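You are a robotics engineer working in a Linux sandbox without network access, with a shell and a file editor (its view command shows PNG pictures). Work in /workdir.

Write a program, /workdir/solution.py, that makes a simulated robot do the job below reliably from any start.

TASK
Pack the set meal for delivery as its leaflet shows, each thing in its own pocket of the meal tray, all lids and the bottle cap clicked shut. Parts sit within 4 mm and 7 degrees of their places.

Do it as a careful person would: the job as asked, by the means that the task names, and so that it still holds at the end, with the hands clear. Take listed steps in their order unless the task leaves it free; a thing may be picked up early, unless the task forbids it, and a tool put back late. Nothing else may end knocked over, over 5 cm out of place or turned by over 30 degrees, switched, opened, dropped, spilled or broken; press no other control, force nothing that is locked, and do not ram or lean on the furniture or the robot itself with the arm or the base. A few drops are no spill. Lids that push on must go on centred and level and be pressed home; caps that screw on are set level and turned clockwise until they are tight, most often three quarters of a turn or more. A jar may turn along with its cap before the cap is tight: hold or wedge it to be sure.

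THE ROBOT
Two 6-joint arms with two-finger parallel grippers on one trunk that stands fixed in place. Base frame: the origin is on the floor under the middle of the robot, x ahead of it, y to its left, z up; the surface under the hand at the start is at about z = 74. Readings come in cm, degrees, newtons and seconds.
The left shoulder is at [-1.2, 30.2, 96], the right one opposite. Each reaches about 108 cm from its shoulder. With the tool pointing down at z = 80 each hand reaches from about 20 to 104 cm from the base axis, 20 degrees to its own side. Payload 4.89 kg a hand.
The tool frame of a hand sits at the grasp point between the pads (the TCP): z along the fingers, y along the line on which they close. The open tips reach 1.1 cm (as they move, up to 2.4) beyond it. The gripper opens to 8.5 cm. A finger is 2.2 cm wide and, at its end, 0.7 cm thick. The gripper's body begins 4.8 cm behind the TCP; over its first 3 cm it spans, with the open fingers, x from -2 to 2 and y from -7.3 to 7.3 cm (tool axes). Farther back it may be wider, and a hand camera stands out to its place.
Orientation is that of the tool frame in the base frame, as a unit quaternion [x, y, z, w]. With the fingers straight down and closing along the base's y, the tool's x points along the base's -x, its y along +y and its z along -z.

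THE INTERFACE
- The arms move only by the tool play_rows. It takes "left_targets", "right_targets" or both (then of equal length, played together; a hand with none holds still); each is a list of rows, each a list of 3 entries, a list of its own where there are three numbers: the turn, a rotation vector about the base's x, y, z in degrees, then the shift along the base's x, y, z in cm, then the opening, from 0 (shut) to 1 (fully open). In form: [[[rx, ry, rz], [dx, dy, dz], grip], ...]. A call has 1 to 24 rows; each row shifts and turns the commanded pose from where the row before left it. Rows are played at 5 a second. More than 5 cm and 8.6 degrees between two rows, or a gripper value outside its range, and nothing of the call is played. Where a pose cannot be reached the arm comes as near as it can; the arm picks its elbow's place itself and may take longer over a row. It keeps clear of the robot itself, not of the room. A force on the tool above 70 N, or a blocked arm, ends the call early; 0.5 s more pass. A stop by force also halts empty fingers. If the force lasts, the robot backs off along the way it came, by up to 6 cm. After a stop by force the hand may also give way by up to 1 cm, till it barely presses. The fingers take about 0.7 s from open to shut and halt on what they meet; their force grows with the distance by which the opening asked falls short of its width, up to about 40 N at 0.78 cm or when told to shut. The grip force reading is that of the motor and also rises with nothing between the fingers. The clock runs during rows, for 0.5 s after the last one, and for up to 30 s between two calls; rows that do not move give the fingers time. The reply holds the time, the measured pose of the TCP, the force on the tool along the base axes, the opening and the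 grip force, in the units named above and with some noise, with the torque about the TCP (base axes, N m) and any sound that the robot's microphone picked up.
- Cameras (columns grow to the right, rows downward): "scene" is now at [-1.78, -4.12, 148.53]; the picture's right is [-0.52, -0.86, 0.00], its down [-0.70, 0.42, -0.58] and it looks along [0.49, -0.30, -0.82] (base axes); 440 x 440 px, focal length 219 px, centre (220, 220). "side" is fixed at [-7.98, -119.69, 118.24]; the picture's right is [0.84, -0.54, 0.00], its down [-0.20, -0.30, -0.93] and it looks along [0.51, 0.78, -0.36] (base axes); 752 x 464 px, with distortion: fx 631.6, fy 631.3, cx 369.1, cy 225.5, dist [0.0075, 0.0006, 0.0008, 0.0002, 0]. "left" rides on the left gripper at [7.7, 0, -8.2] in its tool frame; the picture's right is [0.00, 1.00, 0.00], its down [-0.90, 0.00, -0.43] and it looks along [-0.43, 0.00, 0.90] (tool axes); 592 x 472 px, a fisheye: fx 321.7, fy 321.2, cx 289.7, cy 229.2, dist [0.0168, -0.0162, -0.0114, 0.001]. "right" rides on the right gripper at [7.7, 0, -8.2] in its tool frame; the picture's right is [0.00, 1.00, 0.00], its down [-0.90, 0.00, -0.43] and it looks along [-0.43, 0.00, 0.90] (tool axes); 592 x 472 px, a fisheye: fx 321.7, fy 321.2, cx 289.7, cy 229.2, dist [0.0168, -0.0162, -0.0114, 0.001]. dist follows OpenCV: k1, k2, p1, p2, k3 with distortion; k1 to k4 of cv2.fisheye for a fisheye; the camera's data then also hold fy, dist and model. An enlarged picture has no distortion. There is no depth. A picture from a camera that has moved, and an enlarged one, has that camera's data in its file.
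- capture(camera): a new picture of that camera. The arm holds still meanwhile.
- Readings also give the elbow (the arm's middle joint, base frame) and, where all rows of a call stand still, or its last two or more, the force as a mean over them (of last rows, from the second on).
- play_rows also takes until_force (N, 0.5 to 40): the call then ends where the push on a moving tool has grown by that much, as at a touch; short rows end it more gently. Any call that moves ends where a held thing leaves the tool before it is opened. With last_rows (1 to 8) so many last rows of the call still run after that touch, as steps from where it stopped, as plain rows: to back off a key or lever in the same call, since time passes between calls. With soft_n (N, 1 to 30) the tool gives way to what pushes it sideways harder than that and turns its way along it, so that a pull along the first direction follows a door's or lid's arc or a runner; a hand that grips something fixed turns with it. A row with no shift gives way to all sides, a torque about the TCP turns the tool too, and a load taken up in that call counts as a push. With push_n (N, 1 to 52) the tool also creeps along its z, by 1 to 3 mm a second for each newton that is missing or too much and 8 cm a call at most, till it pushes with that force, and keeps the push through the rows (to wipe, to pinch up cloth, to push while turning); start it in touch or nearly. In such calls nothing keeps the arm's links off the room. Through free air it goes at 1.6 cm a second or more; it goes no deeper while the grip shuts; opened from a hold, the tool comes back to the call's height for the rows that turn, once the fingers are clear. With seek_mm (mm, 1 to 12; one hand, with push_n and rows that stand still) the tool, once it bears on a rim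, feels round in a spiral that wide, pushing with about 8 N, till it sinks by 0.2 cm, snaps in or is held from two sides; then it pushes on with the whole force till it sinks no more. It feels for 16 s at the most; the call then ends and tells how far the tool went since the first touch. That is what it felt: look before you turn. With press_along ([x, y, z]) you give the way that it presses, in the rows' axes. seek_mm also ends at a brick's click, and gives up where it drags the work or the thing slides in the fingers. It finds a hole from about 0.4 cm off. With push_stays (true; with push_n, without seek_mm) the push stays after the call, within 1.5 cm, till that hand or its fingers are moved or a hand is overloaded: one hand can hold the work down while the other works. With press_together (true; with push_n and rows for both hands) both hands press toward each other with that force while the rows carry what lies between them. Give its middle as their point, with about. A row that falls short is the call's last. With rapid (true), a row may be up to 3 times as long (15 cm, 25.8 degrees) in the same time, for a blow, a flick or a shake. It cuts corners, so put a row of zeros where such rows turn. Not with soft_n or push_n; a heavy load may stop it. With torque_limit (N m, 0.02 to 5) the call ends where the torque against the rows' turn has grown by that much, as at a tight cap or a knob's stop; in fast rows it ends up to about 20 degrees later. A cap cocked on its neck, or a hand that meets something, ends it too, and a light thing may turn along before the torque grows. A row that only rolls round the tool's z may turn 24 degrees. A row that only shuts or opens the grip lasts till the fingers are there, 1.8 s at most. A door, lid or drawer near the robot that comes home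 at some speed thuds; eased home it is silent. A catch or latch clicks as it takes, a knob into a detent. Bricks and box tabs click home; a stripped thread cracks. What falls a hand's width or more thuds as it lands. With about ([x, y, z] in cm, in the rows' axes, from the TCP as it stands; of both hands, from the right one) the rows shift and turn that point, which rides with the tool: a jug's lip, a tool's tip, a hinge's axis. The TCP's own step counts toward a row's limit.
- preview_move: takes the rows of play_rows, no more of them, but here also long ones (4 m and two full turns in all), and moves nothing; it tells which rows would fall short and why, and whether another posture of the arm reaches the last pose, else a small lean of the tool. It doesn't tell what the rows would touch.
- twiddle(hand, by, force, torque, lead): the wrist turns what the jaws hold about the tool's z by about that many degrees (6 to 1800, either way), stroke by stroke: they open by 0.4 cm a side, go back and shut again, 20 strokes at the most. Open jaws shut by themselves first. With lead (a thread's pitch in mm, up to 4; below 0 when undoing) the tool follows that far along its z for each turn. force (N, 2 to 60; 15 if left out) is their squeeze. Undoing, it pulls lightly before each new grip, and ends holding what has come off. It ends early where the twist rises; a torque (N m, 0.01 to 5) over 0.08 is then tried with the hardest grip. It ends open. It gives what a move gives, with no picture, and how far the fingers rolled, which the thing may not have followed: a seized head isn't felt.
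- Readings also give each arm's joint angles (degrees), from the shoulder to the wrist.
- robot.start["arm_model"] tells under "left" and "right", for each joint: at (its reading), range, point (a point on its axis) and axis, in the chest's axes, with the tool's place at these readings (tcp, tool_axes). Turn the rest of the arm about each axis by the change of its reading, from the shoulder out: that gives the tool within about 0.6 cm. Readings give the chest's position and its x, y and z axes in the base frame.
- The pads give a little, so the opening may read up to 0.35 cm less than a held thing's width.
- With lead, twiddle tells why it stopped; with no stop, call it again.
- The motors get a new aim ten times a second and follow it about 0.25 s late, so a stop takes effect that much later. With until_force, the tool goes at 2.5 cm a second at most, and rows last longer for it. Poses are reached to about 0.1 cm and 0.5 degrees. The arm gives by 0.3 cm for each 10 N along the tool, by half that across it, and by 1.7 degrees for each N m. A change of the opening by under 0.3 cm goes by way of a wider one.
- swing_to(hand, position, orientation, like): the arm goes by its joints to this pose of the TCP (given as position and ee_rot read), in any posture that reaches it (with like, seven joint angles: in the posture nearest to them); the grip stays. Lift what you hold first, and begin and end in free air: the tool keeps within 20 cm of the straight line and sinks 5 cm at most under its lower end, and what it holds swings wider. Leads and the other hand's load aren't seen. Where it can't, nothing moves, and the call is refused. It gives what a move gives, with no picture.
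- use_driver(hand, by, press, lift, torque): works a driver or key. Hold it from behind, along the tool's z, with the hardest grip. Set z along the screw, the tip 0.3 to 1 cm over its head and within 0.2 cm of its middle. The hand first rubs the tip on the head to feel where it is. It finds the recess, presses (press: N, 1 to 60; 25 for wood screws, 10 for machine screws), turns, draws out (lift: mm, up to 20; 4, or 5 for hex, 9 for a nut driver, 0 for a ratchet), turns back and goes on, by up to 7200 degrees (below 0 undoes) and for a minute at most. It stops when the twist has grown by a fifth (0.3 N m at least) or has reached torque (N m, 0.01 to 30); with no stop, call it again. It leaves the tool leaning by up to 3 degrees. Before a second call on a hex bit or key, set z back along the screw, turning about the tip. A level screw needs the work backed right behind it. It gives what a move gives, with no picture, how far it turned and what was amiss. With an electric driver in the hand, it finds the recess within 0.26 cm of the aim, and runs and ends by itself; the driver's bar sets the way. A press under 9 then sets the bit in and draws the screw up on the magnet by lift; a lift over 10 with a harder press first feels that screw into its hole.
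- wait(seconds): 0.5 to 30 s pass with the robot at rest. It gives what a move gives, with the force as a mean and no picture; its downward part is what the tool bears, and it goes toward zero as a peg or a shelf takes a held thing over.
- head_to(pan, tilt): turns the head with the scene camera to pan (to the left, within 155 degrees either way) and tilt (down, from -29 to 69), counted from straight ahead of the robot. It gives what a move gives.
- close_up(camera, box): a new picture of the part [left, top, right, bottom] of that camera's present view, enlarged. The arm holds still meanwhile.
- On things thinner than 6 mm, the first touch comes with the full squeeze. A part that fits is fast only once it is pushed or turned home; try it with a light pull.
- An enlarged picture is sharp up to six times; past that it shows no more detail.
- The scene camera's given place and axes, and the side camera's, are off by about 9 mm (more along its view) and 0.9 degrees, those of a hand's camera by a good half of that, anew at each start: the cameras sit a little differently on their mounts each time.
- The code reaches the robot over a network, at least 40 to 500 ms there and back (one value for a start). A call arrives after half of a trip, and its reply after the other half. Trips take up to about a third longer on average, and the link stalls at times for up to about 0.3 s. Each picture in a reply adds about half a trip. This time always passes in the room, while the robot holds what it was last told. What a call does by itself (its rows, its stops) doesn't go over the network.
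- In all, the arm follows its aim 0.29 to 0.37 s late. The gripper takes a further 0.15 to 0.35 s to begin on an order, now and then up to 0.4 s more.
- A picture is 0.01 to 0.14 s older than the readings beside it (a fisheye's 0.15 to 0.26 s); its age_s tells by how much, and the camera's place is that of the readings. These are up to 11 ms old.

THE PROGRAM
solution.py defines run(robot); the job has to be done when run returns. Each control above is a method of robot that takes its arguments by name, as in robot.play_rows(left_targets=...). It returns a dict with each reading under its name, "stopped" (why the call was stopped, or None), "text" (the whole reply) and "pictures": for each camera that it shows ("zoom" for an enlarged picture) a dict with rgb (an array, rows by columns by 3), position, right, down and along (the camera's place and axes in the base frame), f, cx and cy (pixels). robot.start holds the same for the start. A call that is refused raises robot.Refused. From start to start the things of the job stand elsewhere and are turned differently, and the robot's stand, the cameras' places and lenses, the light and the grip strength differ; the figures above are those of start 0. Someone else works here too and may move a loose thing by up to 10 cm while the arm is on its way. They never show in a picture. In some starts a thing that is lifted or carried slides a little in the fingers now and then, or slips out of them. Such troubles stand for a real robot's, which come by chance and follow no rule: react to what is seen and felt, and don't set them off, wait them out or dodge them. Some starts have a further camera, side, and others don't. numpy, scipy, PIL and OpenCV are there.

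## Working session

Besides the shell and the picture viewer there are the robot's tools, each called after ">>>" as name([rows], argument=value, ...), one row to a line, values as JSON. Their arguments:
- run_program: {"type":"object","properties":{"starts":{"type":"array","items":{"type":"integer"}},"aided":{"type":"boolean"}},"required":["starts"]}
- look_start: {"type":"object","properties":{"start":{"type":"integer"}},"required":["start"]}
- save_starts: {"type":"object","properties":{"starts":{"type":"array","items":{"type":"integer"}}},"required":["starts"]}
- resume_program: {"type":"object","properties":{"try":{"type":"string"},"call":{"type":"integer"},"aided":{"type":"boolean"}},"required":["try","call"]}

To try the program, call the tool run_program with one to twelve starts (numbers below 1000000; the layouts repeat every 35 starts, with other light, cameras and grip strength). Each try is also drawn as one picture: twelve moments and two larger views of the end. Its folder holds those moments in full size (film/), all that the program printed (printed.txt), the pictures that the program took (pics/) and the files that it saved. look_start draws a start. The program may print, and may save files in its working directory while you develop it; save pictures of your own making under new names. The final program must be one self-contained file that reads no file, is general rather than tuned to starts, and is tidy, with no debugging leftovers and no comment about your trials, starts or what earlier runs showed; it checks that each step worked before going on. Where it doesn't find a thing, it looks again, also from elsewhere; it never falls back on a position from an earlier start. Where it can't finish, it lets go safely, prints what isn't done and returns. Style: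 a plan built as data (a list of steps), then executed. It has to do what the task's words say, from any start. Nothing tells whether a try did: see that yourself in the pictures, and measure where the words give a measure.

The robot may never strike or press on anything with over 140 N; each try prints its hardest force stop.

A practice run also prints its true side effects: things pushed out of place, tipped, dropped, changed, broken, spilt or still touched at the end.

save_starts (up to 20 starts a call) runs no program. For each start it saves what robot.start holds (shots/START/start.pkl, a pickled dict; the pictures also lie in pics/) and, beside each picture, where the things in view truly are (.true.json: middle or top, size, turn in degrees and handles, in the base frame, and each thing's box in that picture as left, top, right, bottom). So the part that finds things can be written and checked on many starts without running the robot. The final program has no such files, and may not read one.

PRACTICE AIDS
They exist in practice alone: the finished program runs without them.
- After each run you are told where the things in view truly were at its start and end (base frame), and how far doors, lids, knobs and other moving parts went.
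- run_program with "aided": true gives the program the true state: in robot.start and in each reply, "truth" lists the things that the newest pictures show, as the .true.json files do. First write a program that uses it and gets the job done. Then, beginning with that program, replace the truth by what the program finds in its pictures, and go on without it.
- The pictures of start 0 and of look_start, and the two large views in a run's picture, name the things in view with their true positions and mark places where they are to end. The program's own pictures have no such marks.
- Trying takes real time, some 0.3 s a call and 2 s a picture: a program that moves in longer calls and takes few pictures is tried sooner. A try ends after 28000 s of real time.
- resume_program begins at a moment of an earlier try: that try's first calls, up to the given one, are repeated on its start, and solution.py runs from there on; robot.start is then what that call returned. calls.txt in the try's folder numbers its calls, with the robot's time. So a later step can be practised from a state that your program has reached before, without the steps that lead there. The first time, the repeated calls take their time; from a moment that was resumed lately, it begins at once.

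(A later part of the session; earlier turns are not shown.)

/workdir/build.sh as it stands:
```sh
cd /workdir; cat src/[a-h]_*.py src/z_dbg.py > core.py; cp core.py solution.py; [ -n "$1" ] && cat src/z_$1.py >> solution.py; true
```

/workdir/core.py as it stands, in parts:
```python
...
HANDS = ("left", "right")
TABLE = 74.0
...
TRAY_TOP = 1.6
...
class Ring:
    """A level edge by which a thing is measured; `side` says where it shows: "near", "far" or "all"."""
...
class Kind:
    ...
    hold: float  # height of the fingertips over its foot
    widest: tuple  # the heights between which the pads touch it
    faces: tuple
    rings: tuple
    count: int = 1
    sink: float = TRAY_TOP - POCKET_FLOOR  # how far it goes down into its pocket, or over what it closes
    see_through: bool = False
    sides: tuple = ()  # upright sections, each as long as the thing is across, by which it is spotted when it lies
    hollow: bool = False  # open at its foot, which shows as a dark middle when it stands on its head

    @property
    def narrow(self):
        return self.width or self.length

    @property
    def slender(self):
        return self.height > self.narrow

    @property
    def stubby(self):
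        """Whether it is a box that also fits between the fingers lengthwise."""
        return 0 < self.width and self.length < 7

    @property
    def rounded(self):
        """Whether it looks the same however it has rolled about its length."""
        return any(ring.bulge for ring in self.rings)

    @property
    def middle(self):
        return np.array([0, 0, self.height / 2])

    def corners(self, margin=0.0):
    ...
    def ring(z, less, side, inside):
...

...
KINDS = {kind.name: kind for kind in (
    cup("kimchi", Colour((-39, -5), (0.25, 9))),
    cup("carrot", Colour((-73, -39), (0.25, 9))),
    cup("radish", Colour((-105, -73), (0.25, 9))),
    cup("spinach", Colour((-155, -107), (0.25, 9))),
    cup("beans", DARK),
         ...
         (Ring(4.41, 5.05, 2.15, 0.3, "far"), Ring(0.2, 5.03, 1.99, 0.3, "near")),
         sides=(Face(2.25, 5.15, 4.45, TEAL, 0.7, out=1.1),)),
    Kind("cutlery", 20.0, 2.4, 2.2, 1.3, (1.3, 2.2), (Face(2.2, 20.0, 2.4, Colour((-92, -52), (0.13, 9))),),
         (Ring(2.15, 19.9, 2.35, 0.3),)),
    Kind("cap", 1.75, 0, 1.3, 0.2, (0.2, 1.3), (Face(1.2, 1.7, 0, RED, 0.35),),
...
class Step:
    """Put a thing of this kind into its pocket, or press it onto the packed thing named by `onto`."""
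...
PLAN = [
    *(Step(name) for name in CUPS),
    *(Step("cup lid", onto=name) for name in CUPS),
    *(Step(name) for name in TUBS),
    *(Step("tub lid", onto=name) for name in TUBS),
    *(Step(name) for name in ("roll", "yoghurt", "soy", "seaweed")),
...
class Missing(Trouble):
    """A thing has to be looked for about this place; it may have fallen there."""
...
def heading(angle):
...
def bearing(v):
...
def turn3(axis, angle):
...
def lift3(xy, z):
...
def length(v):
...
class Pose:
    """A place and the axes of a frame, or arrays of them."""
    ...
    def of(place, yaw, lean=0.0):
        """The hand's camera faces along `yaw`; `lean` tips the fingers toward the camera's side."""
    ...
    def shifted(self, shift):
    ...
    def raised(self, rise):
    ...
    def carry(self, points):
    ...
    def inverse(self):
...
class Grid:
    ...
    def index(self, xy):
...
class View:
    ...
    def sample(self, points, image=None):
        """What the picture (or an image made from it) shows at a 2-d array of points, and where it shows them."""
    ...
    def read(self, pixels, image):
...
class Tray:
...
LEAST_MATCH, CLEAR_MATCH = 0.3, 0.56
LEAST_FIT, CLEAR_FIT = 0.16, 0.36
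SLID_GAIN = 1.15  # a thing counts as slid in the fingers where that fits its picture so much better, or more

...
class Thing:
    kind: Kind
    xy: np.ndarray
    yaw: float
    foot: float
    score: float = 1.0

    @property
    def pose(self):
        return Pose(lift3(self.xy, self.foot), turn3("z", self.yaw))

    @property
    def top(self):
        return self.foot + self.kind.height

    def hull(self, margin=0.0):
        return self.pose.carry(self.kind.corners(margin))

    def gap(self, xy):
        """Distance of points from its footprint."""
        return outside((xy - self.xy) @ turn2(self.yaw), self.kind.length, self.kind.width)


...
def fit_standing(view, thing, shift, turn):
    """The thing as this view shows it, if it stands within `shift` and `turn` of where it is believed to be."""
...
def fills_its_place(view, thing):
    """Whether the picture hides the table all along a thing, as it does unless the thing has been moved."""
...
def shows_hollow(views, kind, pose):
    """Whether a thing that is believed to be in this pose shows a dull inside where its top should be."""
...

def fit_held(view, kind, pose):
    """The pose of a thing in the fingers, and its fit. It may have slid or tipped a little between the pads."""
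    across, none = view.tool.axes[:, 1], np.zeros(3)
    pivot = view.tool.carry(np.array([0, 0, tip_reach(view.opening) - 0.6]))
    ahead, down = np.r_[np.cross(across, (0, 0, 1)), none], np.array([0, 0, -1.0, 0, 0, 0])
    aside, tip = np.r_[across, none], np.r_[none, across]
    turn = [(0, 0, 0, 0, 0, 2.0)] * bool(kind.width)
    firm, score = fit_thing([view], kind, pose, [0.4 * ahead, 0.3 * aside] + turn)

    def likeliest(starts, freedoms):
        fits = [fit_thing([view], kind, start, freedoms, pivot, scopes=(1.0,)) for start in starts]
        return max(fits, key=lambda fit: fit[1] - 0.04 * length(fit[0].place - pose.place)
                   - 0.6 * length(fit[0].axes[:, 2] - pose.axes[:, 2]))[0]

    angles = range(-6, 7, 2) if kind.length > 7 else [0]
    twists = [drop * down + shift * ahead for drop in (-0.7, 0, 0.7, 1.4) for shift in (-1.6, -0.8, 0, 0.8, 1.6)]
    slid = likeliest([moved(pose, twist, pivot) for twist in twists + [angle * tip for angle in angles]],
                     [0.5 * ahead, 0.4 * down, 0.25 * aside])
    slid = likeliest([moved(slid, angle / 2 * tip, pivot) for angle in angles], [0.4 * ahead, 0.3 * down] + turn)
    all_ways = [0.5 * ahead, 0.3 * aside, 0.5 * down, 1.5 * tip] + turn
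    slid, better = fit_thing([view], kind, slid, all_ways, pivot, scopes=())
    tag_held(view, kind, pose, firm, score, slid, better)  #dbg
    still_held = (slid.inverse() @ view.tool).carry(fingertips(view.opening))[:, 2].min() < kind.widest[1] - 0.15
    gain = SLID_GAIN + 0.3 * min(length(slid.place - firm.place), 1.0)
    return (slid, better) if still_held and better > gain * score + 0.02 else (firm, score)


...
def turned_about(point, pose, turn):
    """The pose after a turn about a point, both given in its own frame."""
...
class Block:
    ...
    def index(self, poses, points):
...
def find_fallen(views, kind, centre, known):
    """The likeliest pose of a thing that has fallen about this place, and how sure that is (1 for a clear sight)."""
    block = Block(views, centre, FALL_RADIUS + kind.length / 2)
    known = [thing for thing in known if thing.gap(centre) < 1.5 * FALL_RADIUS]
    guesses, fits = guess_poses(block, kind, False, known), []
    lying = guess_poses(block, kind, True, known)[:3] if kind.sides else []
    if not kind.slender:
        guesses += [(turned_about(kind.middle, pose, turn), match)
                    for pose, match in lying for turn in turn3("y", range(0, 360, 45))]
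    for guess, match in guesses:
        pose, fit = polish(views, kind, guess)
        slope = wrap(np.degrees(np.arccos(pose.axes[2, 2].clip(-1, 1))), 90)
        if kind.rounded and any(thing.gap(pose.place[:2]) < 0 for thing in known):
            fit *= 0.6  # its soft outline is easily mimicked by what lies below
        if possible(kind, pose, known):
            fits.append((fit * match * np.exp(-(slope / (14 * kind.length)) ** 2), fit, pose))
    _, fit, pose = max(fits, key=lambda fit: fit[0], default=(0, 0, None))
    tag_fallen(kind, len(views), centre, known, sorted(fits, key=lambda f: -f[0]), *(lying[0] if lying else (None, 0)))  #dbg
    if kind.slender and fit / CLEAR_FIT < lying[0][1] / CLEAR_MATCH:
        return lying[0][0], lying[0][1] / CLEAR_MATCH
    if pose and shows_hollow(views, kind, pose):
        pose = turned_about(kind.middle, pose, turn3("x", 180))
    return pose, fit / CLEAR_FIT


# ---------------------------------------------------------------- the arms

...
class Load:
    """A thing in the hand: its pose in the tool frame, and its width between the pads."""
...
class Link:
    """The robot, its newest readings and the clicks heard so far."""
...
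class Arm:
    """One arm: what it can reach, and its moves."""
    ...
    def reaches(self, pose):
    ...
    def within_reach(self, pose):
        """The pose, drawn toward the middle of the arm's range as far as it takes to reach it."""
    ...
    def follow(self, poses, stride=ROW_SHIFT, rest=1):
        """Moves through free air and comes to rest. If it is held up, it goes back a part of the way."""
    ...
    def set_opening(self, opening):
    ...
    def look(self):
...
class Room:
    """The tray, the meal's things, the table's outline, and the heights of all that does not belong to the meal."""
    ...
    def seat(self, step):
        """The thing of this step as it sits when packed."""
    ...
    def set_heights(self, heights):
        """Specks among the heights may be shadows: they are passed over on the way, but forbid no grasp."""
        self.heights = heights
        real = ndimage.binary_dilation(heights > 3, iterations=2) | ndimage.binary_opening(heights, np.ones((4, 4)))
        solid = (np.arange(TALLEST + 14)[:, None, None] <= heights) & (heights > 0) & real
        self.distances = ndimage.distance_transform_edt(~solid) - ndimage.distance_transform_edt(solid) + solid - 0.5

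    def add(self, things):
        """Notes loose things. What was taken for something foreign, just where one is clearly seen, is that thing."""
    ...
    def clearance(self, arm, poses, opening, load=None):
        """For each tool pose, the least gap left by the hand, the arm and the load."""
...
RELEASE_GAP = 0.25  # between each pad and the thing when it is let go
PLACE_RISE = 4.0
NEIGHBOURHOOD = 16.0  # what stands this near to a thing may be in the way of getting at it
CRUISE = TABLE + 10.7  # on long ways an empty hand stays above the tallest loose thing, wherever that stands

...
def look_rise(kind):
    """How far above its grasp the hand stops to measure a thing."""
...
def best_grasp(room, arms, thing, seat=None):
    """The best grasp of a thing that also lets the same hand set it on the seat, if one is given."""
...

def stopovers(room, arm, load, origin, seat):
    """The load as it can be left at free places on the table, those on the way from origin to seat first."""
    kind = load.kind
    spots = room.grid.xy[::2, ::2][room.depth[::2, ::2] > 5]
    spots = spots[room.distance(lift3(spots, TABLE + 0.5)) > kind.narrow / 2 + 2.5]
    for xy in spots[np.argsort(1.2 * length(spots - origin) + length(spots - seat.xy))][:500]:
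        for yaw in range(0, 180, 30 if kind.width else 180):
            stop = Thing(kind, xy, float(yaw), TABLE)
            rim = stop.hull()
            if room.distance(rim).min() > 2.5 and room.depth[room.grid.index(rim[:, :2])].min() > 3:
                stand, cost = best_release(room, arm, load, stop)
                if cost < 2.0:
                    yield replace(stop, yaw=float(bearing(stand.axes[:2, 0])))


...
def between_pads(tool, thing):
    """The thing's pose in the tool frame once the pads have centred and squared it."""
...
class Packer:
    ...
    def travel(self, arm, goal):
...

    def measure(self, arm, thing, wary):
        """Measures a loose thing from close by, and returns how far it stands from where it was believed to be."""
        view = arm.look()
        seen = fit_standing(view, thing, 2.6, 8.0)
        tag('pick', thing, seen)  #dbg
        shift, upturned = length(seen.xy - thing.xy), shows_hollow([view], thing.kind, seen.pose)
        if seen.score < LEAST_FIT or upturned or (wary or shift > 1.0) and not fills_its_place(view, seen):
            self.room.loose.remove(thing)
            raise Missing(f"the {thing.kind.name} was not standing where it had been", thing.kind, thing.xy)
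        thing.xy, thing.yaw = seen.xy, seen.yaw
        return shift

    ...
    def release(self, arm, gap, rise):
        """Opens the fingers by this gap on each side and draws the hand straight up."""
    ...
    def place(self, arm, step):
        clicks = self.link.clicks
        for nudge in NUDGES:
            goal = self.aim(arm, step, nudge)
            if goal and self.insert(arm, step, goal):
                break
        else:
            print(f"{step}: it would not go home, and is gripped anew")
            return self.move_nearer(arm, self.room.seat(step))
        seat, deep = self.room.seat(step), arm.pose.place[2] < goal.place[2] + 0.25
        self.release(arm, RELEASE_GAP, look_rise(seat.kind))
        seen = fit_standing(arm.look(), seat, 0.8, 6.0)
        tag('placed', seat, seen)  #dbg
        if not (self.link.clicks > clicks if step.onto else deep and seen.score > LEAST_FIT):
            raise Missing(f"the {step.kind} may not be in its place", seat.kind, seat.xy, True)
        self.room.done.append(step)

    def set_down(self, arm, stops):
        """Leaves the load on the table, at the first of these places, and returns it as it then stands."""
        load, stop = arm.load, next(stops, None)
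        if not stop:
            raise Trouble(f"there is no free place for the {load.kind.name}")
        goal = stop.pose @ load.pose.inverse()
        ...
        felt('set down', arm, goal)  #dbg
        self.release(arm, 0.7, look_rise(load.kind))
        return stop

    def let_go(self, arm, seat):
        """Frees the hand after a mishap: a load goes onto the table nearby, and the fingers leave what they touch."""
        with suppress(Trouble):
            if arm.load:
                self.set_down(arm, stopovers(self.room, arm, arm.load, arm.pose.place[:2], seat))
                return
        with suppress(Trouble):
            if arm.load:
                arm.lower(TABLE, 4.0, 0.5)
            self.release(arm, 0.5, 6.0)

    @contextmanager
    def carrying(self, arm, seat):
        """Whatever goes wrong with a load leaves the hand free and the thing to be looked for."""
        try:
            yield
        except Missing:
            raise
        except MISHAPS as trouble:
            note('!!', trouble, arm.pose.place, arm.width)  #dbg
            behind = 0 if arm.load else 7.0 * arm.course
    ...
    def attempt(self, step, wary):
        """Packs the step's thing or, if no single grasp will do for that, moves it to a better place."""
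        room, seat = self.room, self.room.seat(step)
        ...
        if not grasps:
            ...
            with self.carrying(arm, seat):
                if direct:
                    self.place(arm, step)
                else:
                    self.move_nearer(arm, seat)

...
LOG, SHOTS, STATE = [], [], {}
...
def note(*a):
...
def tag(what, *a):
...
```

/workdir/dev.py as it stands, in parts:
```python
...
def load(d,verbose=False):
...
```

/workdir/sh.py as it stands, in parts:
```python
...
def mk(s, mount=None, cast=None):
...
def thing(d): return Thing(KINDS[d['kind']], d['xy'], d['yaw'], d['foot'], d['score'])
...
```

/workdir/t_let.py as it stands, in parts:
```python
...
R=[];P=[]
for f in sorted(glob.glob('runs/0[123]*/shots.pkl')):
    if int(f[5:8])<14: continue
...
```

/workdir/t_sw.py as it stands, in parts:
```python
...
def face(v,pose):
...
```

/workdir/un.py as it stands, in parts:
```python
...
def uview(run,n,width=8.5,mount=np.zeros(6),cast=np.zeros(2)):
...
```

View /workdir/sw.png

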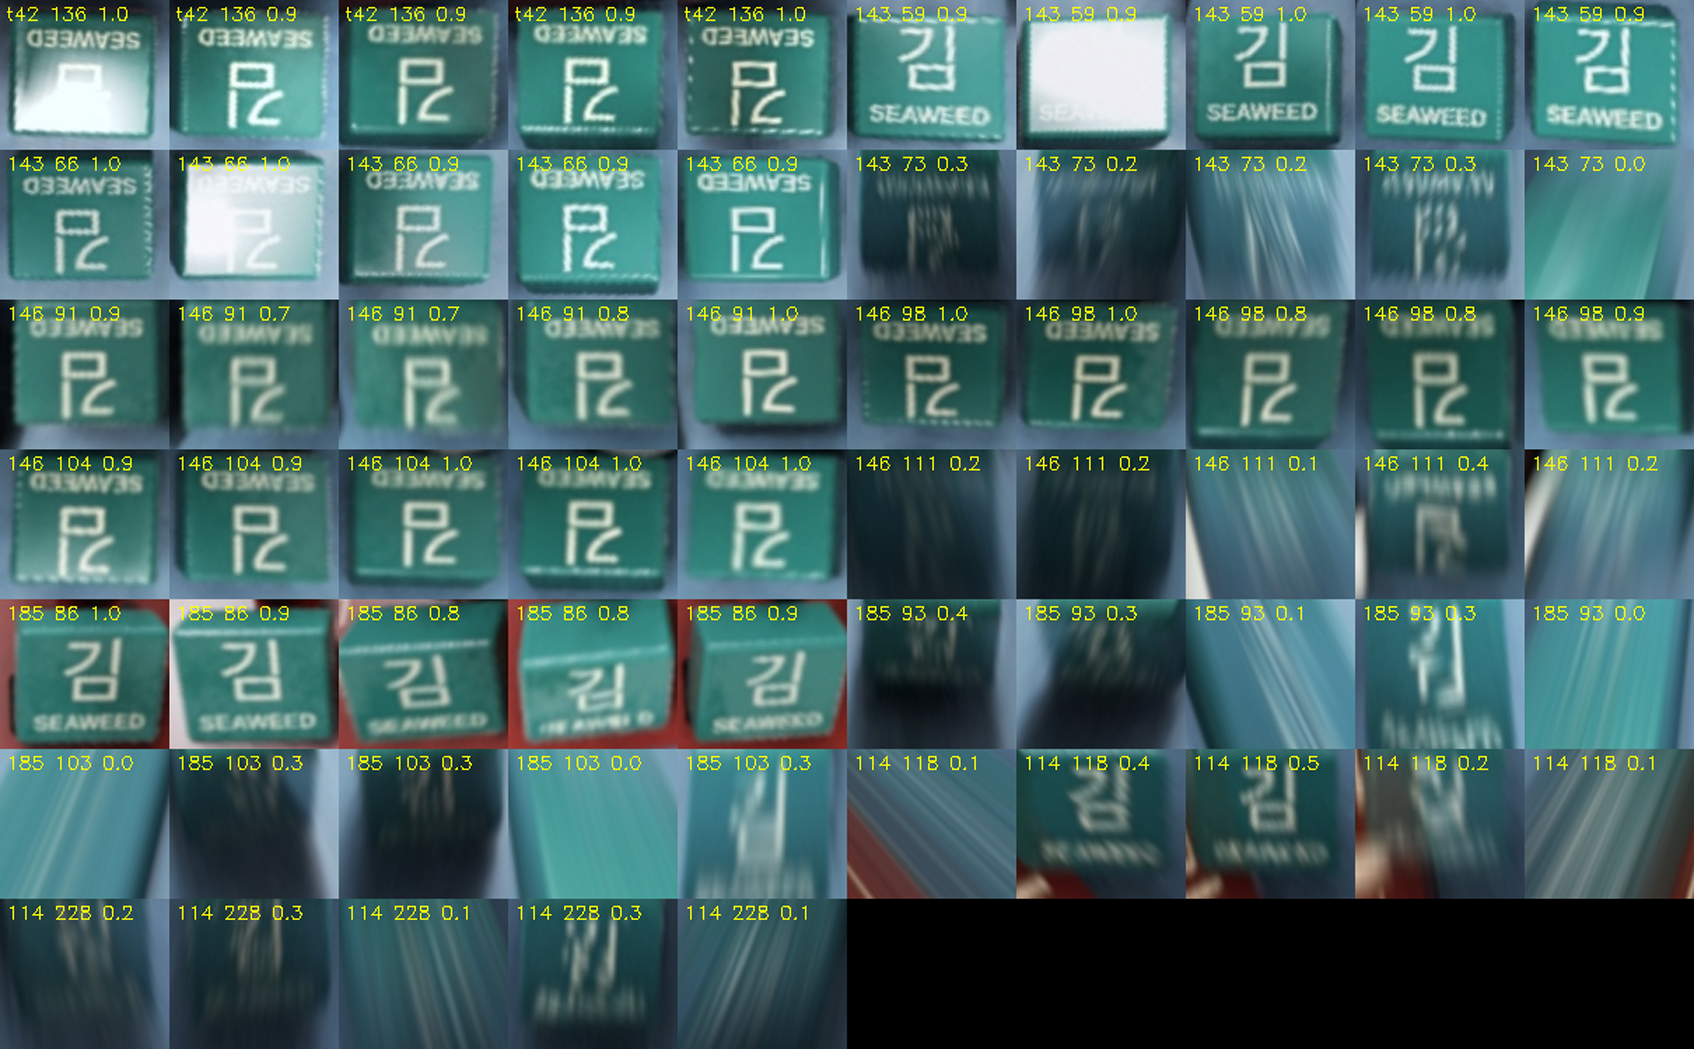

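```bash
cd /workdir && cat > /tmp/e1.py <<'EOF'
def rep(f,a,b):
    p='/workdir/src/'+f+'.py'; s=open(p).read(); assert s.count(a)==1,(f,a,s.count(a)); open(p,'w').write(s.replace(a,b))
rep('a_head','''when it stands on its head

''','''when it stands on its head
    lettering: tuple = ()  # a printed strip along it: its length, and the (y, z) of its two borders

''')
rep('a_head','''    @property
    def middle(self):
        return np.array([0, 0, self.height / 2])
''','''    @property
    def bar(self):
        """Whether it is about as high as it is wide, so that it may come to lie on any of its long faces."""
        return abs(self.width - self.height) < 0.5

    @property
    def middle(self):
        return np.array([0, 0, self.height / 2])

    def on_its_side(self):
        """A bar as it looks after a quarter turn about its length."""
        gain = self.width - self.height
        rings = tuple(replace(ring, z=ring.z + gain, width=ring.width - gain) for ring in self.rings)
        return replace(self, rings=rings)
''')
rep('a_head','''TEAL, 0.7, out=1.1),)),''','''TEAL, 0.7, out=1.1),), lettering=(4.0, (1.1, 0.4), (1.1, 1.1))),''')
rep('a_head','''(Ring(2.15, 19.9, 2.35, 0.3),)),''','''(Ring(2.15, 19.9, 2.35, 0.3),), lettering=(16.0, (-0.4, 2.2), (0.4, 2.2))),''')
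rep('d_find','''LEAST_FIT, CLEAR_FIT = 0.16, 0.36
''','''LEAST_FIT, CLEAR_FIT, CLOSE_FIT = 0.16, 0.36, 0.45
LEAST_RIPPLE = 0.016
''')
rep('d_find','''    score: float = 1.0

''','''    score: float = 1.0
    blank: bool = False  # it shows no lettering where it should

''')
rep('d_find','''def fit_held(view''','''def lettering_ripple(view, kind, pose):
    """How much the lightness ripples where a thing in this pose has its lettering; next to nothing on a blank face."""
    long, *borders = kind.lettering
    along = np.outer(np.arange(-long / 2, long / 2, 0.1), (1, 0, 0))
    rgb, seen = view.sample(pose.carry(np.linspace(*(along + (0, *border) for border in borders), 9)))
    light = np.log(rgb.sum(-1) + 36).mean(0)
    ripple = np.abs(light - ndimage.gaussian_filter1d(light, 3)) * seen.all(0)
    return float(np.median(ripple[np.abs(along[:, 0]) > 1.3]))


def fit_held(view''')
rep('d_find2','''        pose = turned_about(kind.middle, pose, turn3("x", 180))
''','''        pose = turned_about(kind.middle, pose, turn3("x", 180))
    if pose and kind.sides and kind.lettering and pose.axes[2, 1] > 0.6:
        either_way = [turned_about(kind.middle, pose, turn) for turn in turn3("y", (0, 180))]
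        pose = max(either_way, key=lambda way: sum(lettering_ripple(view, kind, way) for view in views))
''')
rep('g_plan','''PLACE_RISE = 4.0
''','''PLACE_RISE = 4.0
TIPPING = 57.0  # a bar that leans so far over its long edge sinks onto its next face
''')
rep('g_plan','''def stopovers(room''','''def tipped(load):
    """A bar in the hand as it will lie once the hand has leaned it over its edge and let it go."""
    edge = np.array([0, -load.span / 2, 0])
    leaning = turned_about(edge, Pose(np.array([0, load.span, 0.7]), np.eye(3)), turn3("x", TIPPING))
    return replace(load, pose=load.pose @ leaning.inverse())


def stopovers(room''')
rep('h_work','''        view = arm.look()
        seen = fit_standing(view, thing, 2.6, 8.0)
        tag('pick', thing, seen)  #dbg
        shift, upturned = length(seen.xy - thing.xy), shows_hollow([view], thing.kind, seen.pose)
        if seen.score < LEAST_FIT or upturned or (wary or shift > 1.0) and not fills_its_place(view, seen):
            self.room.loose.remove(thing)
            raise Missing(f"the {thing.kind.name} was not standing where it had been", thing.kind, thing.xy)
        thing.xy, thing.yaw = seen.xy, seen.yaw
''','''        view, kind = arm.look(), thing.kind
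        shapes = (kind, kind.on_its_side()) if self.may_have_rolled(kind) else (kind,)
        fits = [fit_standing(view, replace(thing, kind=shape), 2.6, 8.0) for shape in shapes]
        seen = max(fits, key=lambda fit: fit.score)
        tag('pick', thing, seen)  #dbg
        shift, upturned = length(seen.xy - thing.xy), shows_hollow([view], kind, seen.pose)
        if seen.score < LEAST_FIT or upturned or (wary or shift > 1.0) and not fills_its_place(view, seen):
            self.room.loose.remove(thing)
            raise Missing(f"the {kind.name} was not standing where it had been", kind, thing.xy)
        thing.xy, thing.yaw = seen.xy, seen.yaw
        thing.blank = bool(kind.lettering) and lettering_ripple(view, kind, seen.pose) < LEAST_RIPPLE
        if kind.lettering: note('  ripple %.3f' % lettering_ripple(view, kind, seen.pose))  #dbg
''')
rep('h_work','''    def measure(self''','''    def may_have_rolled(self, kind):
        return kind.bar and kind in self.falls

    def measure(self''')
rep('h_work','''        clicks = self.link.clicks
        for nudge''','''        clicks, gripped = self.link.clicks, arm.load.pose
        for nudge''')
rep('h_work','''        self.release(arm, RELEASE_GAP, look_rise(seat.kind))
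''','''        # A long thing that seems to have slid in the fingers can feel deep enough with one end still on the rim.
        least = CLOSE_FIT if seat.kind.length > 7 and length(arm.load.pose.place - gripped.place) > 0.3 else LEAST_FIT
        self.release(arm, RELEASE_GAP, look_rise(seat.kind))
''')
rep('h_work','deep and seen.score > LEAST_FIT','deep and seen.score > least')
rep('h_work','''    def set_down(self, arm, stops):
        """Leaves the load on the table, at the first of these places, and returns it as it then stands."""
''','''    def touch_down(self, arm, stops):
        """Lowers the load onto the table, at the first of these places, and returns it as it then stands."""
''')
rep('h_work','''        self.release(arm, 0.7, look_rise(load.kind))
        return stop
''','''        return stop

    def set_down(self, arm, stops):
        stop = self.touch_down(arm, stops)
        self.release(arm, 0.7, look_rise(stop.kind))
        return stop

    def tip_over(self, arm, seat):
        """Gives a bar a quarter turn: leans it over its edge on the table, and draws the fingers out from under it."""
        room, arm.load = self.room, tipped(arm.load)

        def handy(stop):
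            outward = (stop.pose @ arm.load.pose.inverse()).axes[:2, 2] @ heading(bearing(stop.xy - arm.base[:2]))
            return outward > 0.5 and best_grasp(room, self.arms, stop, seat)

        stop = self.touch_down(arm, filter(handy, stopovers(room, arm, arm.load, arm.pose.place[:2], seat)))
        self.release(arm, RELEASE_GAP, 0.1)
        note('  tipped F', arm.force, arm.pose.place); arm.look()  #dbg
        arm.follow([arm.pose.shifted(-7.0 * arm.pose.axes[:, 2])], 1.0)
        arm.look()  #dbg
        room.loose.append(stop)
''')
rep('h_work','''                if direct:
                    self.place(arm, step)
''','''                if self.may_have_rolled(seat.kind) and (grasp.thing.blank or arm.width < grasp.span - 0.12):
                    self.tip_over(arm, seat)
                elif direct:
                    self.place(arm, step)
''')
rep('h_work','''moves it to a better place."""''','''turns it or moves it to a better place."""''')
EOF
python /tmp/e1.py && cat src/[a-h]_*.py src/z_dbg.py > core.py && python lint.py
cat > t_let2.py <<'EOF'
from un import *
import time
K=KINDS['seaweed']
print([k for k in KINDS if KINDS[k].bar])
for run,i,n,pose in pickle.load(open('sw.pkl','rb')):
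    if pose.axes[2,1]>0.6:
        V=[mk(q) for q in load(run)['shots'][i-n+1:i+1]]
        print(run,i,[round(sum(lettering_ripple(v,K,turned_about(K.middle,pose,t)) for v in V),3) for t in turn3('y',(0,180))])
K=KINDS['cutlery']
tray,mount,cast=pickle.load(open('c34.pkl','rb'))
for n in (409,411,413,415,417,420):
    v=uview('033_start34',n,3.8 if n==420 else 8.5,mount,cast)
    t=fit_standing(v,Thing(K.on_its_side(),np.array([96.8,-8.5]),-37.,TABLE),1.0,4.0)
    print('side',n,round(t.score,2),round(lettering_ripple(v,K,t.pose),4))
R=[]
for f in sorted(glob.glob('runs/0[123]*/shots.pkl')):
    if int(f[5:8])<14: continue
    for i,s in enumerate(pickle.load(open(f,'rb'))['shots']):
        for t in s['tags']:
            if t[0]=='pick' and t[2]['kind']=='cutlery' and t[2]['score']>LEAST_FIT: R.append(lettering_ripple(mk(s),K,thing(t[2]).pose))
print(len(R),np.sort(R)[:8].round(3).tolist())
EOF
OPENBLAS_NUM_THREADS=1 python t_let2.py
cat > t_tipplan.py <<'EOF'
from un import *
import time,types
seen=set()
for f in sorted(glob.glob('runs/0[123]*/shots.pkl'))[::-1]:
    lay=int(f.split('start')[1][:-10])%35
    if lay in seen or int(f[5:8])<14: continue
    D=pickle.load(open(f,'rb'))
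    if 'room' not in D: continue
    seen.add(lay); r=D['room']
    st=pickle.load(open('shots/0/start.pkl','rb'))
    link=Link(types.SimpleNamespace(start=st)); arms=[Arm(link,h) for h in HANDS]
    for a in arms: a.calibrated=r['cal'][a.hand]
    room=Room(Tray(r['centre'].copy(),r['tray'][1],TABLE+TRAY_TOP)); room.tray=Tray(*r['tray'],TABLE+TRAY_TOP); room.depth=r['depth']; room.set_heights(r['heights'])
    out=[]
    for name in ('roll','cutlery'):
        k=PLAN.index(Step(name)); room.done=PLAN[:k]
        room.loose=[thing(d) for d in r['loose'] if d['kind'] in [s.kind for s in PLAN[k:]]]
        T=[t for t in room.loose if t.kind.name==name]; seat=room.seat(Step(name))
        g=T and (best_grasp(room,arms,T[0],seat) or best_grasp(room,arms,T[0]))
        if not g: out.append('no grasp'); continue
        room.loose.remove(T[0]); arm=g.arm; L=tipped(Load(seat.kind,between_pads(T[0].pose@g.pose,T[0]),g.span-0.2)); t0=time.time()
        s=next((s for s in stopovers(room,arm,L,T[0].xy,seat) if (s.pose@L.pose.inverse()).axes[:2,2]@heading(bearing(s.xy-arm.base[:2]))>0.5 and best_grasp(room,arms,s,seat)),None)
        out.append(f'{name} {arm.hand} lean {g.pose.lean:.0f} '+('NONE' if not s else 'moved %.0f'%length(s.xy-T[0].xy))+' %.1fs'%(time.time()-t0))
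    print(lay,out)
EOF
OPENBLAS_NUM_THREADS=1 python t_tipplan.py
```

```text
undefined set()
unused []
['roll', 'cutlery']
016_start42 136 [0.05, 0.292]
023_start143 59 [0.25, 0.029]
023_start143 66 [0.044, 0.244]
023_start146 91 [0.066, 0.262]
023_start146 98 [0.049, 0.257]
023_start146 104 [0.063, 0.232]
024_start185 86 [0.141, 0.023]
side 409 0.66 0.0027
side 411 0.71 0.0025
side 413 0.67 0.0024
side 415 0.7 0.0022
side 417 0.79 0.0022
side 420 0.65 0.0036
83 [0.033, 0.033, 0.035, 0.036, 0.037, 0.037, 0.037, 0.037]
33 ['roll right lean 0 moved 3 0.0s', 'cutlery right lean 0 moved 11 0.3s']
32 ['roll right lean 0 moved 1 0.0s', 'cutlery right lean 22 moved 4 0.2s']
21 ['roll right lean 0 moved 4 0.0s', 'cutlery right lean 0 moved 1 0.1s']
20 ['roll right lean 0 moved 4 0.1s', 'cutlery right lean 30 moved 3 0.1s']
9 ['roll right lean 0 moved 8 0.1s', 'cutlery right lean 8 moved 0 0.1s']
3 ['roll right lean 0 moved 12 0.2s', 'cutlery right lean 0 moved 1 0.1s']
24 ['roll right lean 0 moved 0 0.0s', 'cutlery right lean 22 moved 1 0.1s']
23 ['roll right lean 0 moved 1 0.0s', 'cutlery right lean 30 moved 6 0.3s']
22 ['roll right lean 0 moved 3 0.0s', 'cutlery right lean 15 moved 5 0.1s']
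17 ['roll left lean 0 moved 3 0.0s', 'cutlery left lean 30 moved 58 2.2s']
15 ['roll right lean 0 moved 0 0.0s', 'cutlery right lean 30 moved 4 0.2s']
8 ['roll right lean 0 moved 9 0.3s', 'cutlery right lean 0 moved 0 0.1s']
2 ['roll right lean 0 moved 7 0.0s', 'cutlery right lean 0 moved 1 0.1s']
19 ['roll right lean 0 moved 1 0.0s', 'cutlery right lean 22 moved 9 0.6s']
16 ['roll right lean 0 moved 5 0.1s', 'cutlery right lean 48 moved 12 0.3s']
12 ['roll right lean 0 moved 3 0.1s', 'cutlery right lean 0 moved 5 0.1s']
11 ['roll right lean 0 moved 1 0.0s', 'cutlery right lean 22 moved 1 0.1s']
10 ['roll right lean 0 moved 1 0.0s', 'cutlery right lean 40 moved 4 0.2s']
5 ['roll right lean 0 moved 0 0.0s', 'cutlery right lean 0 moved 1 0.1s']
13 ['roll right lean 0 moved 4 0.1s', 'cutlery right lean 0 moved 0 0.1s']
6 ['roll right lean 0 moved 1 0.0s', 'cutlery right lean 0 moved 2 0.1s']
0 ['roll right lean 0 moved 8 0.3s', 'cutlery right lean 0 moved 3 0.1s']
1 ['roll right lean 0 moved 9 0.1s', 'cutlery right lean 0 moved 2 0.1s']
4 ['roll right lean 0 moved 1 0.0s', 'cutlery right lean 0 moved 2 0.1s']
7 ['roll right lean 0 moved 8 0.1s', 'cutlery right lean 0 moved 19 0.5s']
18 ['roll right lean 0 moved 2 0.0s', 'cutlery right lean 0 moved 1 0.1s']
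14 ['roll right lean 0 moved 4 0.1s', 'cutlery right lean 0 moved 5 0.1s']
```

```bash
cd /workdir && cat > src/z_bar.py <<'EOF'


# practice only: lays things on their sides on purpose, to exercise the recovery
_wt, _aim = Packer.work_through, Packer.aim
LEFT = {'roll': 1, 'seaweed': 1, 'cutlery': 1}
def work_through(self, plan):
    _wt(self, [s for s in PLAN if s.kind in LEFT])
    note('DONE', [str(s) for s in self.room.done]); print(LOG[-1])
    self.room.done[:] = list(PLAN)
def aim(self, arm, step, nudge):
    if LEFT.get(step.kind, 0) <= 0: return _aim(self, arm, step, nudge)
    LEFT[step.kind] -= 1
    if step.kind != 'seaweed':
        self.tip_over(arm, self.room.seat(step)); t = self.room.loose.pop()
        raise Missing('LAID ' + step.kind, t.kind, t.xy, True)
    arm.follow([arm.within_reach(arm.pose.raised(4.0))])
    stop = next(stopovers(self.room, arm, arm.load, self.room.tray.xy, self.room.seat(step)))
    goal = Pose.of(lift3(stop.xy, TABLE + 5.5), arm.pose.yaw, 62)
    if not arm.reaches(goal) or self.room.clearance(arm, goal, 6.0) < 0.5:
        goal = Pose.of(goal.place, bearing(stop.xy - arm.base[:2]), goal.lean)
    goal = Pose.of(goal.place, goal.yaw - 90)
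    self.travel(arm, arm.within_reach(Pose(goal.place, goal.axes @ turn3('x', 50 * (1 if (goal.axes @ turn3('x', 50))[:2, 2] @ heading(goal.yaw + 90) > 0 else -1)))))
    arm.load = None; arm.set_opening(min(arm.width + 2.0, 8.5)); arm.follow([arm.pose.shifted(-6 * arm.pose.axes[:, 2])]); arm.course = np.zeros(2)
    raise Missing('LAID ' + step.kind, stop.kind, stop.xy, True)
Packer.work_through, Packer.aim = work_through, aim
EOF
sh build.sh bar && python -c "import solution"
```

```text
(no output)
```

>>> run_program(starts=[34,33,27,26,31], aided=true)

```text
start 34: the program ran to its end; ended at 442 s after 171 calls; force stops 0; side effects: none; picture: runs/036_start34/film.png
truly, at the start (base frame, cm): meal tray middle [68.9, -0.1, 74.8], turned -43.0 degrees; kimchi cup middle [38.8, 15.4, 75.9], turned -39.0 degrees; pickled radish cup middle [48.0, -5.6, 75.9], turned -65.0 degrees; spinach cup middle [64.9, 36.9, 75.9], turned -69.0 degrees; braised bean cup middle [46.0, 6.8, 75.9], turned 10.0 degrees; carrot salad cup middle [32.4, 7.5, 75.9], turned -97.0 degrees; rice tub middle [87.9, -15.5, 75.9], turned -58.0 degrees; rolled omelette tub middle [88.7, -31.1, 75.9], turned -62.0 degrees; foil rice roll middle [75.7, -31.4, 75.9], turned -46.0 degrees; yoghurt drink middle [52.0, 40.0, 77.7], turned -70.0 degrees; soy sauce bottle middle [28.5, 15.1, 76.5], turned 153.0 degrees; seaweed packet middle [67.6, -22.5, 76.2], turned 23.0 degrees; cutlery box middle [98.0, -11.0, 75.1], turned -45.0 degrees; round lid middle [55.5, 16.2, 74.5], turned -48.0 degrees; round lid middle [54.4, 25.7, 74.5], turned 47.0 degrees; round lid middle [46.4, 22.5, 74.5], turned -46.0 degrees
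truly, at the end (base frame, cm): meal tray middle [68.9, -0.1, 74.8], turned -43.0 degrees; kimchi cup middle [38.8, 15.4, 75.9], turned -39.0 degrees; pickled radish cup middle [48.0, -5.6, 75.9], turned -65.0 degrees; spinach cup middle [64.9, 36.9, 75.9], turned -69.0 degrees; braised bean cup middle [46.0, 6.8, 75.9], turned 10.0 degrees; carrot salad cup middle [32.4, 7.5, 75.9], turned -97.0 degrees; rice tub middle [87.9, -15.5, 75.9], turned -58.0 degrees; rolled omelette tub middle [88.7, -31.1, 75.9], turned -63.0 degrees; foil rice roll middle [59.9, 0.7, 76.3], turned 137.0 degrees; yoghurt drink middle [52.0, 40.0, 77.7], turned -70.0 degrees; soy sauce bottle middle [28.5, 15.1, 76.5], turned 153.0 degrees; seaweed packet middle [73.9, -12.9, 76.6], turned 137.0 degrees; cutlery box middle [59.6, -5.8, 75.5], turned 137.0 degrees; round lid middle [55.5, 16.2, 74.5], turned -48.0 degrees; round lid middle [54.4, 25.7, 74.5], turned 47.0 degrees; round lid middle [46.4, 22.5, 74.5], turned -46.0 degrees
roll into its pocket: LAID roll
seaweed into its pocket: the right arm did not get through (out of reach)
cutlery into its pocket: there is no free place for the cutlery
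DONE ['roll into its pocket', 'seaweed into its pocket', 'cutlery into its pocket']
The meal is packed.
real 681 s cpu 59 s, 45 pictures, 126 calls troubles 5

start 33: the program ran to its end; ended at 766 s after 317 calls; force stops 0; side effects: none; picture: runs/036_start33/film.png
truly, at the start (base frame, cm): meal tray middle [53.6, -55.9, 74.8], turned 0.0 degrees; kimchi cup middle [43.9, -25.6, 75.9], turned -94.0 degrees; pickled radish cup middle [34.2, -34.4, 75.9], turned 9.0 degrees; spinach cup middle [76.7, -25.3, 75.9], turned 164.0 degrees; braised bean cup middle [44.7, -34.1, 75.9], turned 4.0 degrees; carrot salad cup middle [35.6, -20.1, 75.9], turned -118.0 degrees; rice tub middle [54.8, -79.8, 75.9], turned -76.0 degrees; rolled omelette tub middle [47.8, -93.4, 75.9], turned -71.0 degrees; foil rice roll middle [38.7, -84.0, 75.9], turned -94.0 degrees; yoghurt drink middle [62.1, -11.9, 77.7], turned -92.0 degrees; soy sauce bottle middle [66.7, -34.3, 76.5], turned -20.0 degrees; seaweed packet middle [34.9, -96.1, 76.2], turned -88.0 degrees; cutlery box middle [77.2, -83.4, 75.1], turned -146.0 degrees; round lid middle [72.4, -17.0, 74.5], turned -164.0 degrees; round lid middle [54.5, -24.0, 74.5], turned -19.0 degrees; round lid middle [58.3, -33.6, 74.5], turned -112.0 degrees
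truly, at the end (base frame, cm): meal tray middle [53.5, -55.9, 74.8], turned 0.0 degrees; kimchi cup middle [43.9, -25.6, 75.9], turned -94.0 degrees; pickled radish cup middle [34.2, -34.4, 75.9], turned 9.0 degrees; spinach cup middle [76.7, -25.3, 75.9], turned 164.0 degrees; braised bean cup middle [44.7, -34.1, 75.9], turned 4.0 degrees; carrot salad cup middle [35.6, -20.1, 75.9], turned -118.0 degrees; rice tub middle [54.8, -79.8, 75.9], turned -76.0 degrees; rolled omelette tub middle [47.2, -93.2, 75.9], turned -71.0 degrees; foil rice roll middle [46.4, -61.4, 76.3], turned 1.0 degrees; yoghurt drink middle [62.1, -11.9, 77.7], turned -92.0 degrees; soy sauce bottle middle [66.7, -34.3, 76.5], turned -20.0 degrees; seaweed packet middle [65.9, -62.1, 76.6], turned 180.0 degrees; cutlery box middle [50.5, -66.3, 75.5], turned 0.0 degrees; round lid middle [72.4, -17.0, 74.5], turned -164.0 degrees; round lid middle [54.5, -24.0, 74.5], turned -19.0 degrees; round lid middle [58.3, -33.6, 74.5], turned -112.0 degrees
roll into its pocket: LAID roll
seaweed into its pocket: LAID seaweed
cutlery into its pocket: LAID cutlery
DONE ['roll into its pocket', 'seaweed into its pocket', 'cutlery into its pocket']
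The meal is packed.
real 1221 s cpu 118 s, 91 pictures, 226 calls troubles 3

start 27: the program ran to its end; ended at 490 s after 187 calls; force stops 0; side effects: none; picture: runs/036_start27/film.png
truly, at the start (base frame, cm): meal tray middle [45.9, -44.0, 74.8], turned -88.0 degrees; kimchi cup middle [48.8, -14.0, 75.9], turned -95.0 degrees; pickled radish cup middle [30.9, -23.2, 75.9], turned 171.0 degrees; spinach cup middle [35.9, 0.9, 75.9], turned 60.0 degrees; braised bean cup middle [39.5, -23.9, 75.9], turned 90.0 degrees; carrot salad cup middle [32.7, -14.3, 75.9], turned -88.0 degrees; rice tub middle [50.6, -69.7, 75.9], turned -95.0 degrees; rolled omelette tub middle [38.8, -79.5, 75.9], turned -64.0 degrees; foil rice roll middle [28.9, -69.1, 75.9], turned 79.0 degrees; yoghurt drink middle [57.6, -2.9, 77.7], turned -129.0 degrees; soy sauce bottle middle [39.0, -14.3, 76.5], turned 70.0 degrees; seaweed packet middle [28.8, -87.0, 76.2], turned 168.0 degrees; cutlery box middle [57.0, -74.5, 75.1], turned -87.0 degrees; round lid middle [50.5, -22.4, 74.5], turned 3.0 degrees; round lid middle [64.7, -23.4, 74.5], turned -82.0 degrees; round lid middle [79.5, -19.9, 74.5], turned -49.0 degrees
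truly, at the end (base frame, cm): meal tray middle [45.9, -44.0, 74.8], turned -88.0 degrees; kimchi cup middle [48.8, -14.0, 75.9], turned -95.0 degrees; pickled radish cup middle [30.9, -23.2, 75.9], turned 171.0 degrees; spinach cup middle [35.9, 0.9, 75.9], turned 60.0 degrees; braised bean cup middle [39.5, -23.9, 75.9], turned 90.0 degrees; carrot salad cup middle [32.7, -14.3, 75.9], turned -88.0 degrees; rice tub middle [51.3, -70.0, 75.9], turned -100.0 degrees; rolled omelette tub middle [38.8, -79.5, 75.9], turned -64.0 degrees; foil rice roll middle [40.2, -37.1, 76.3], turned 92.0 degrees; yoghurt drink middle [57.6, -2.9, 77.7], turned -129.0 degrees; soy sauce bottle middle [39.0, -14.3, 76.5], turned 70.0 degrees; seaweed packet middle [40.3, -56.7, 76.6], turned -88.0 degrees; cutlery box middle [35.3, -41.4, 75.5], turned -88.0 degrees; round lid middle [50.5, -22.4, 74.5], turned 3.0 degrees; round lid middle [64.7, -23.4, 74.5], turned -82.0 degrees; round lid middle [79.5, -19.9, 74.5], turned -49.0 degrees
roll into its pocket: LAID roll
seaweed into its pocket: LAID seaweed
cutlery into its pocket: LAID cutlery
DONE ['roll into its pocket', 'seaweed into its pocket', 'cutlery into its pocket']
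The meal is packed.
real 782 s cpu 76 s, 53 pictures, 134 calls troubles 3

start 26: the program ran to its end; ended at 1299 s after 499 calls; force stops 0; side effects: none; picture: runs/036_start26/film.png
truly, at the start (base frame, cm): meal tray middle [71.4, -4.0, 74.8], turned -90.0 degrees; kimchi cup middle [64.5, 28.3, 75.9], turned 147.0 degrees; pickled radish cup middle [53.4, -3.0, 75.9], turned -153.0 degrees; spinach cup middle [55.3, 18.2, 75.9], turned -92.0 degrees; braised bean cup middle [63.5, 18.2, 75.9], turned -104.0 degrees; carrot salad cup middle [51.9, 5.6, 75.9], turned -30.0 degrees; rice tub middle [75.0, -27.3, 75.9], turned -82.0 degrees; rolled omelette tub middle [67.6, -41.1, 75.9], turned -88.0 degrees; foil rice roll middle [56.9, -27.9, 75.9], turned -98.0 degrees; yoghurt drink middle [91.6, 34.1, 77.7], turned 11.0 degrees; soy sauce bottle middle [85.0, 37.9, 76.5], turned 77.0 degrees; seaweed packet middle [56.7, -43.2, 76.2], turned -65.0 degrees; cutlery box middle [84.5, -32.3, 75.1], turned -95.0 degrees; round lid middle [74.1, 25.8, 74.5], turned -168.0 degrees; round lid middle [80.6, 16.7, 74.5], turned -83.0 degrees; round lid middle [84.9, 27.0, 74.5], turned -86.0 degrees
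truly, at the end (base frame, cm): meal tray middle [71.4, -4.0, 74.8], turned -90.0 degrees; kimchi cup middle [64.5, 28.3, 75.9], turned 147.0 degrees; pickled radish cup middle [53.4, -3.0, 75.9], turned -153.0 degrees; spinach cup middle [55.3, 18.2, 75.9], turned -92.0 degrees; braised bean cup middle [63.5, 18.2, 75.9], turned -104.0 degrees; carrot salad cup middle [51.9, 5.6, 75.9], turned -30.0 degrees; rice tub middle [75.0, -27.2, 75.9], turned -81.0 degrees; rolled omelette tub middle [67.6, -41.1, 75.9], turned -88.0 degrees; foil rice roll middle [65.9, 3.2, 76.3], turned 90.0 degrees; yoghurt drink middle [91.6, 34.1, 77.7], turned 11.0 degrees; soy sauce bottle middle [85.0, 37.9, 76.5], turned 77.0 degrees; seaweed packet middle [65.4, -16.3, 76.6], turned 87.0 degrees; cutlery box middle [61.0, -0.9, 75.5], turned 90.0 degrees; round lid middle [74.1, 25.8, 74.5], turned -168.0 degrees; round lid middle [80.6, 16.7, 74.5], turned -83.0 degrees; round lid middle [84.9, 27.0, 74.5], turned -86.0 degrees
roll into its pocket: LAID roll
roll into its pocket: the roll was not standing where it had been
seaweed into its pocket: LAID seaweed
seaweed into its pocket: there is no free place for the seaweed
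seaweed into its pocket: the fallen seaweed was not gripped
cutlery into its pocket: the right arm did not get through (out of reach)
cutlery into its pocket: the fallen cutlery was not gripped
cutlery into its pocket: the right arm did not get through (out of reach)
DONE ['roll into its pocket', 'seaweed into its pocket', 'cutlery into its pocket']
The meal is packed.
real 1877 s cpu 210 s, 142 pictures, 357 calls troubles 13

start 31: the program ran to its end; ended at 1033 s after 422 calls; force stops 0; side effects: none; picture: runs/036_start31/film.png
truly, at the start (base frame, cm): meal tray middle [67.7, 13.1, 74.8], turned -43.0 degrees; kimchi cup middle [53.2, 28.5, 75.9], turned -52.0 degrees; pickled radish cup middle [46.2, 9.2, 75.9], turned 55.0 degrees; spinach cup middle [47.7, 23.0, 75.9], turned -62.0 degrees; braised bean cup middle [39.1, 16.6, 75.9], turned -131.0 degrees; carrot salad cup middle [34.3, 23.6, 75.9], turned 67.0 degrees; rice tub middle [86.7, -0.8, 75.9], turned -44.0 degrees; rolled omelette tub middle [87.0, -18.3, 75.9], turned -61.0 degrees; foil rice roll middle [57.5, -1.5, 75.9], turned -37.0 degrees; yoghurt drink middle [74.0, 46.7, 77.7], turned -128.0 degrees; soy sauce bottle middle [30.4, 31.3, 76.5], turned -1.0 degrees; seaweed packet middle [84.2, -28.4, 76.2], turned -42.0 degrees; cutlery box middle [99.1, -3.6, 75.1], turned 142.0 degrees; round lid middle [62.7, 45.9, 74.5], turned -64.0 degrees; round lid middle [60.2, 34.8, 74.5], turned -52.0 degrees; round lid middle [49.6, 48.8, 74.5], turned -35.0 degrees
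truly, at the end (base frame, cm): meal tray middle [67.7, 13.1, 74.8], turned -43.0 degrees; kimchi cup middle [53.2, 28.5, 75.9], turned -52.0 degrees; pickled radish cup middle [46.2, 9.2, 75.9], turned 55.0 degrees; spinach cup middle [47.7, 23.0, 75.9], turned -62.0 degrees; braised bean cup middle [39.1, 16.6, 75.9], turned -131.0 degrees; carrot salad cup middle [34.3, 23.6, 75.9], turned 67.0 degrees; rice tub middle [86.7, -0.8, 75.9], turned -44.0 degrees; rolled omelette tub middle [87.0, -18.3, 75.9], turned -61.0 degrees; foil rice roll middle [58.7, 14.1, 76.3], turned -42.0 degrees; yoghurt drink middle [74.2, 46.6, 77.7], turned -129.0 degrees; soy sauce bottle middle [30.4, 31.3, 76.5], turned -1.0 degrees; seaweed packet middle [72.6, 0.2, 76.6], turned -44.0 degrees; cutlery box middle [58.4, 7.5, 75.5], turned -43.0 degrees; round lid middle [62.6, 45.7, 74.5], turned -64.0 degrees; round lid middle [60.2, 34.8, 74.5], turned -52.0 degrees; round lid middle [49.6, 48.8, 74.5], turned -35.0 degrees
roll into its pocket: LAID roll
seaweed into its pocket: LAID seaweed
cutlery into its pocket: LAID cutlery
cutlery into its pocket: the cutlery slipped out of the fingers
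DONE ['roll into its pocket', 'seaweed into its pocket', 'cutlery into its pocket']
The meal is packed.
real 1460 s cpu 127 s, 114 pictures, 308 calls troubles 5
```

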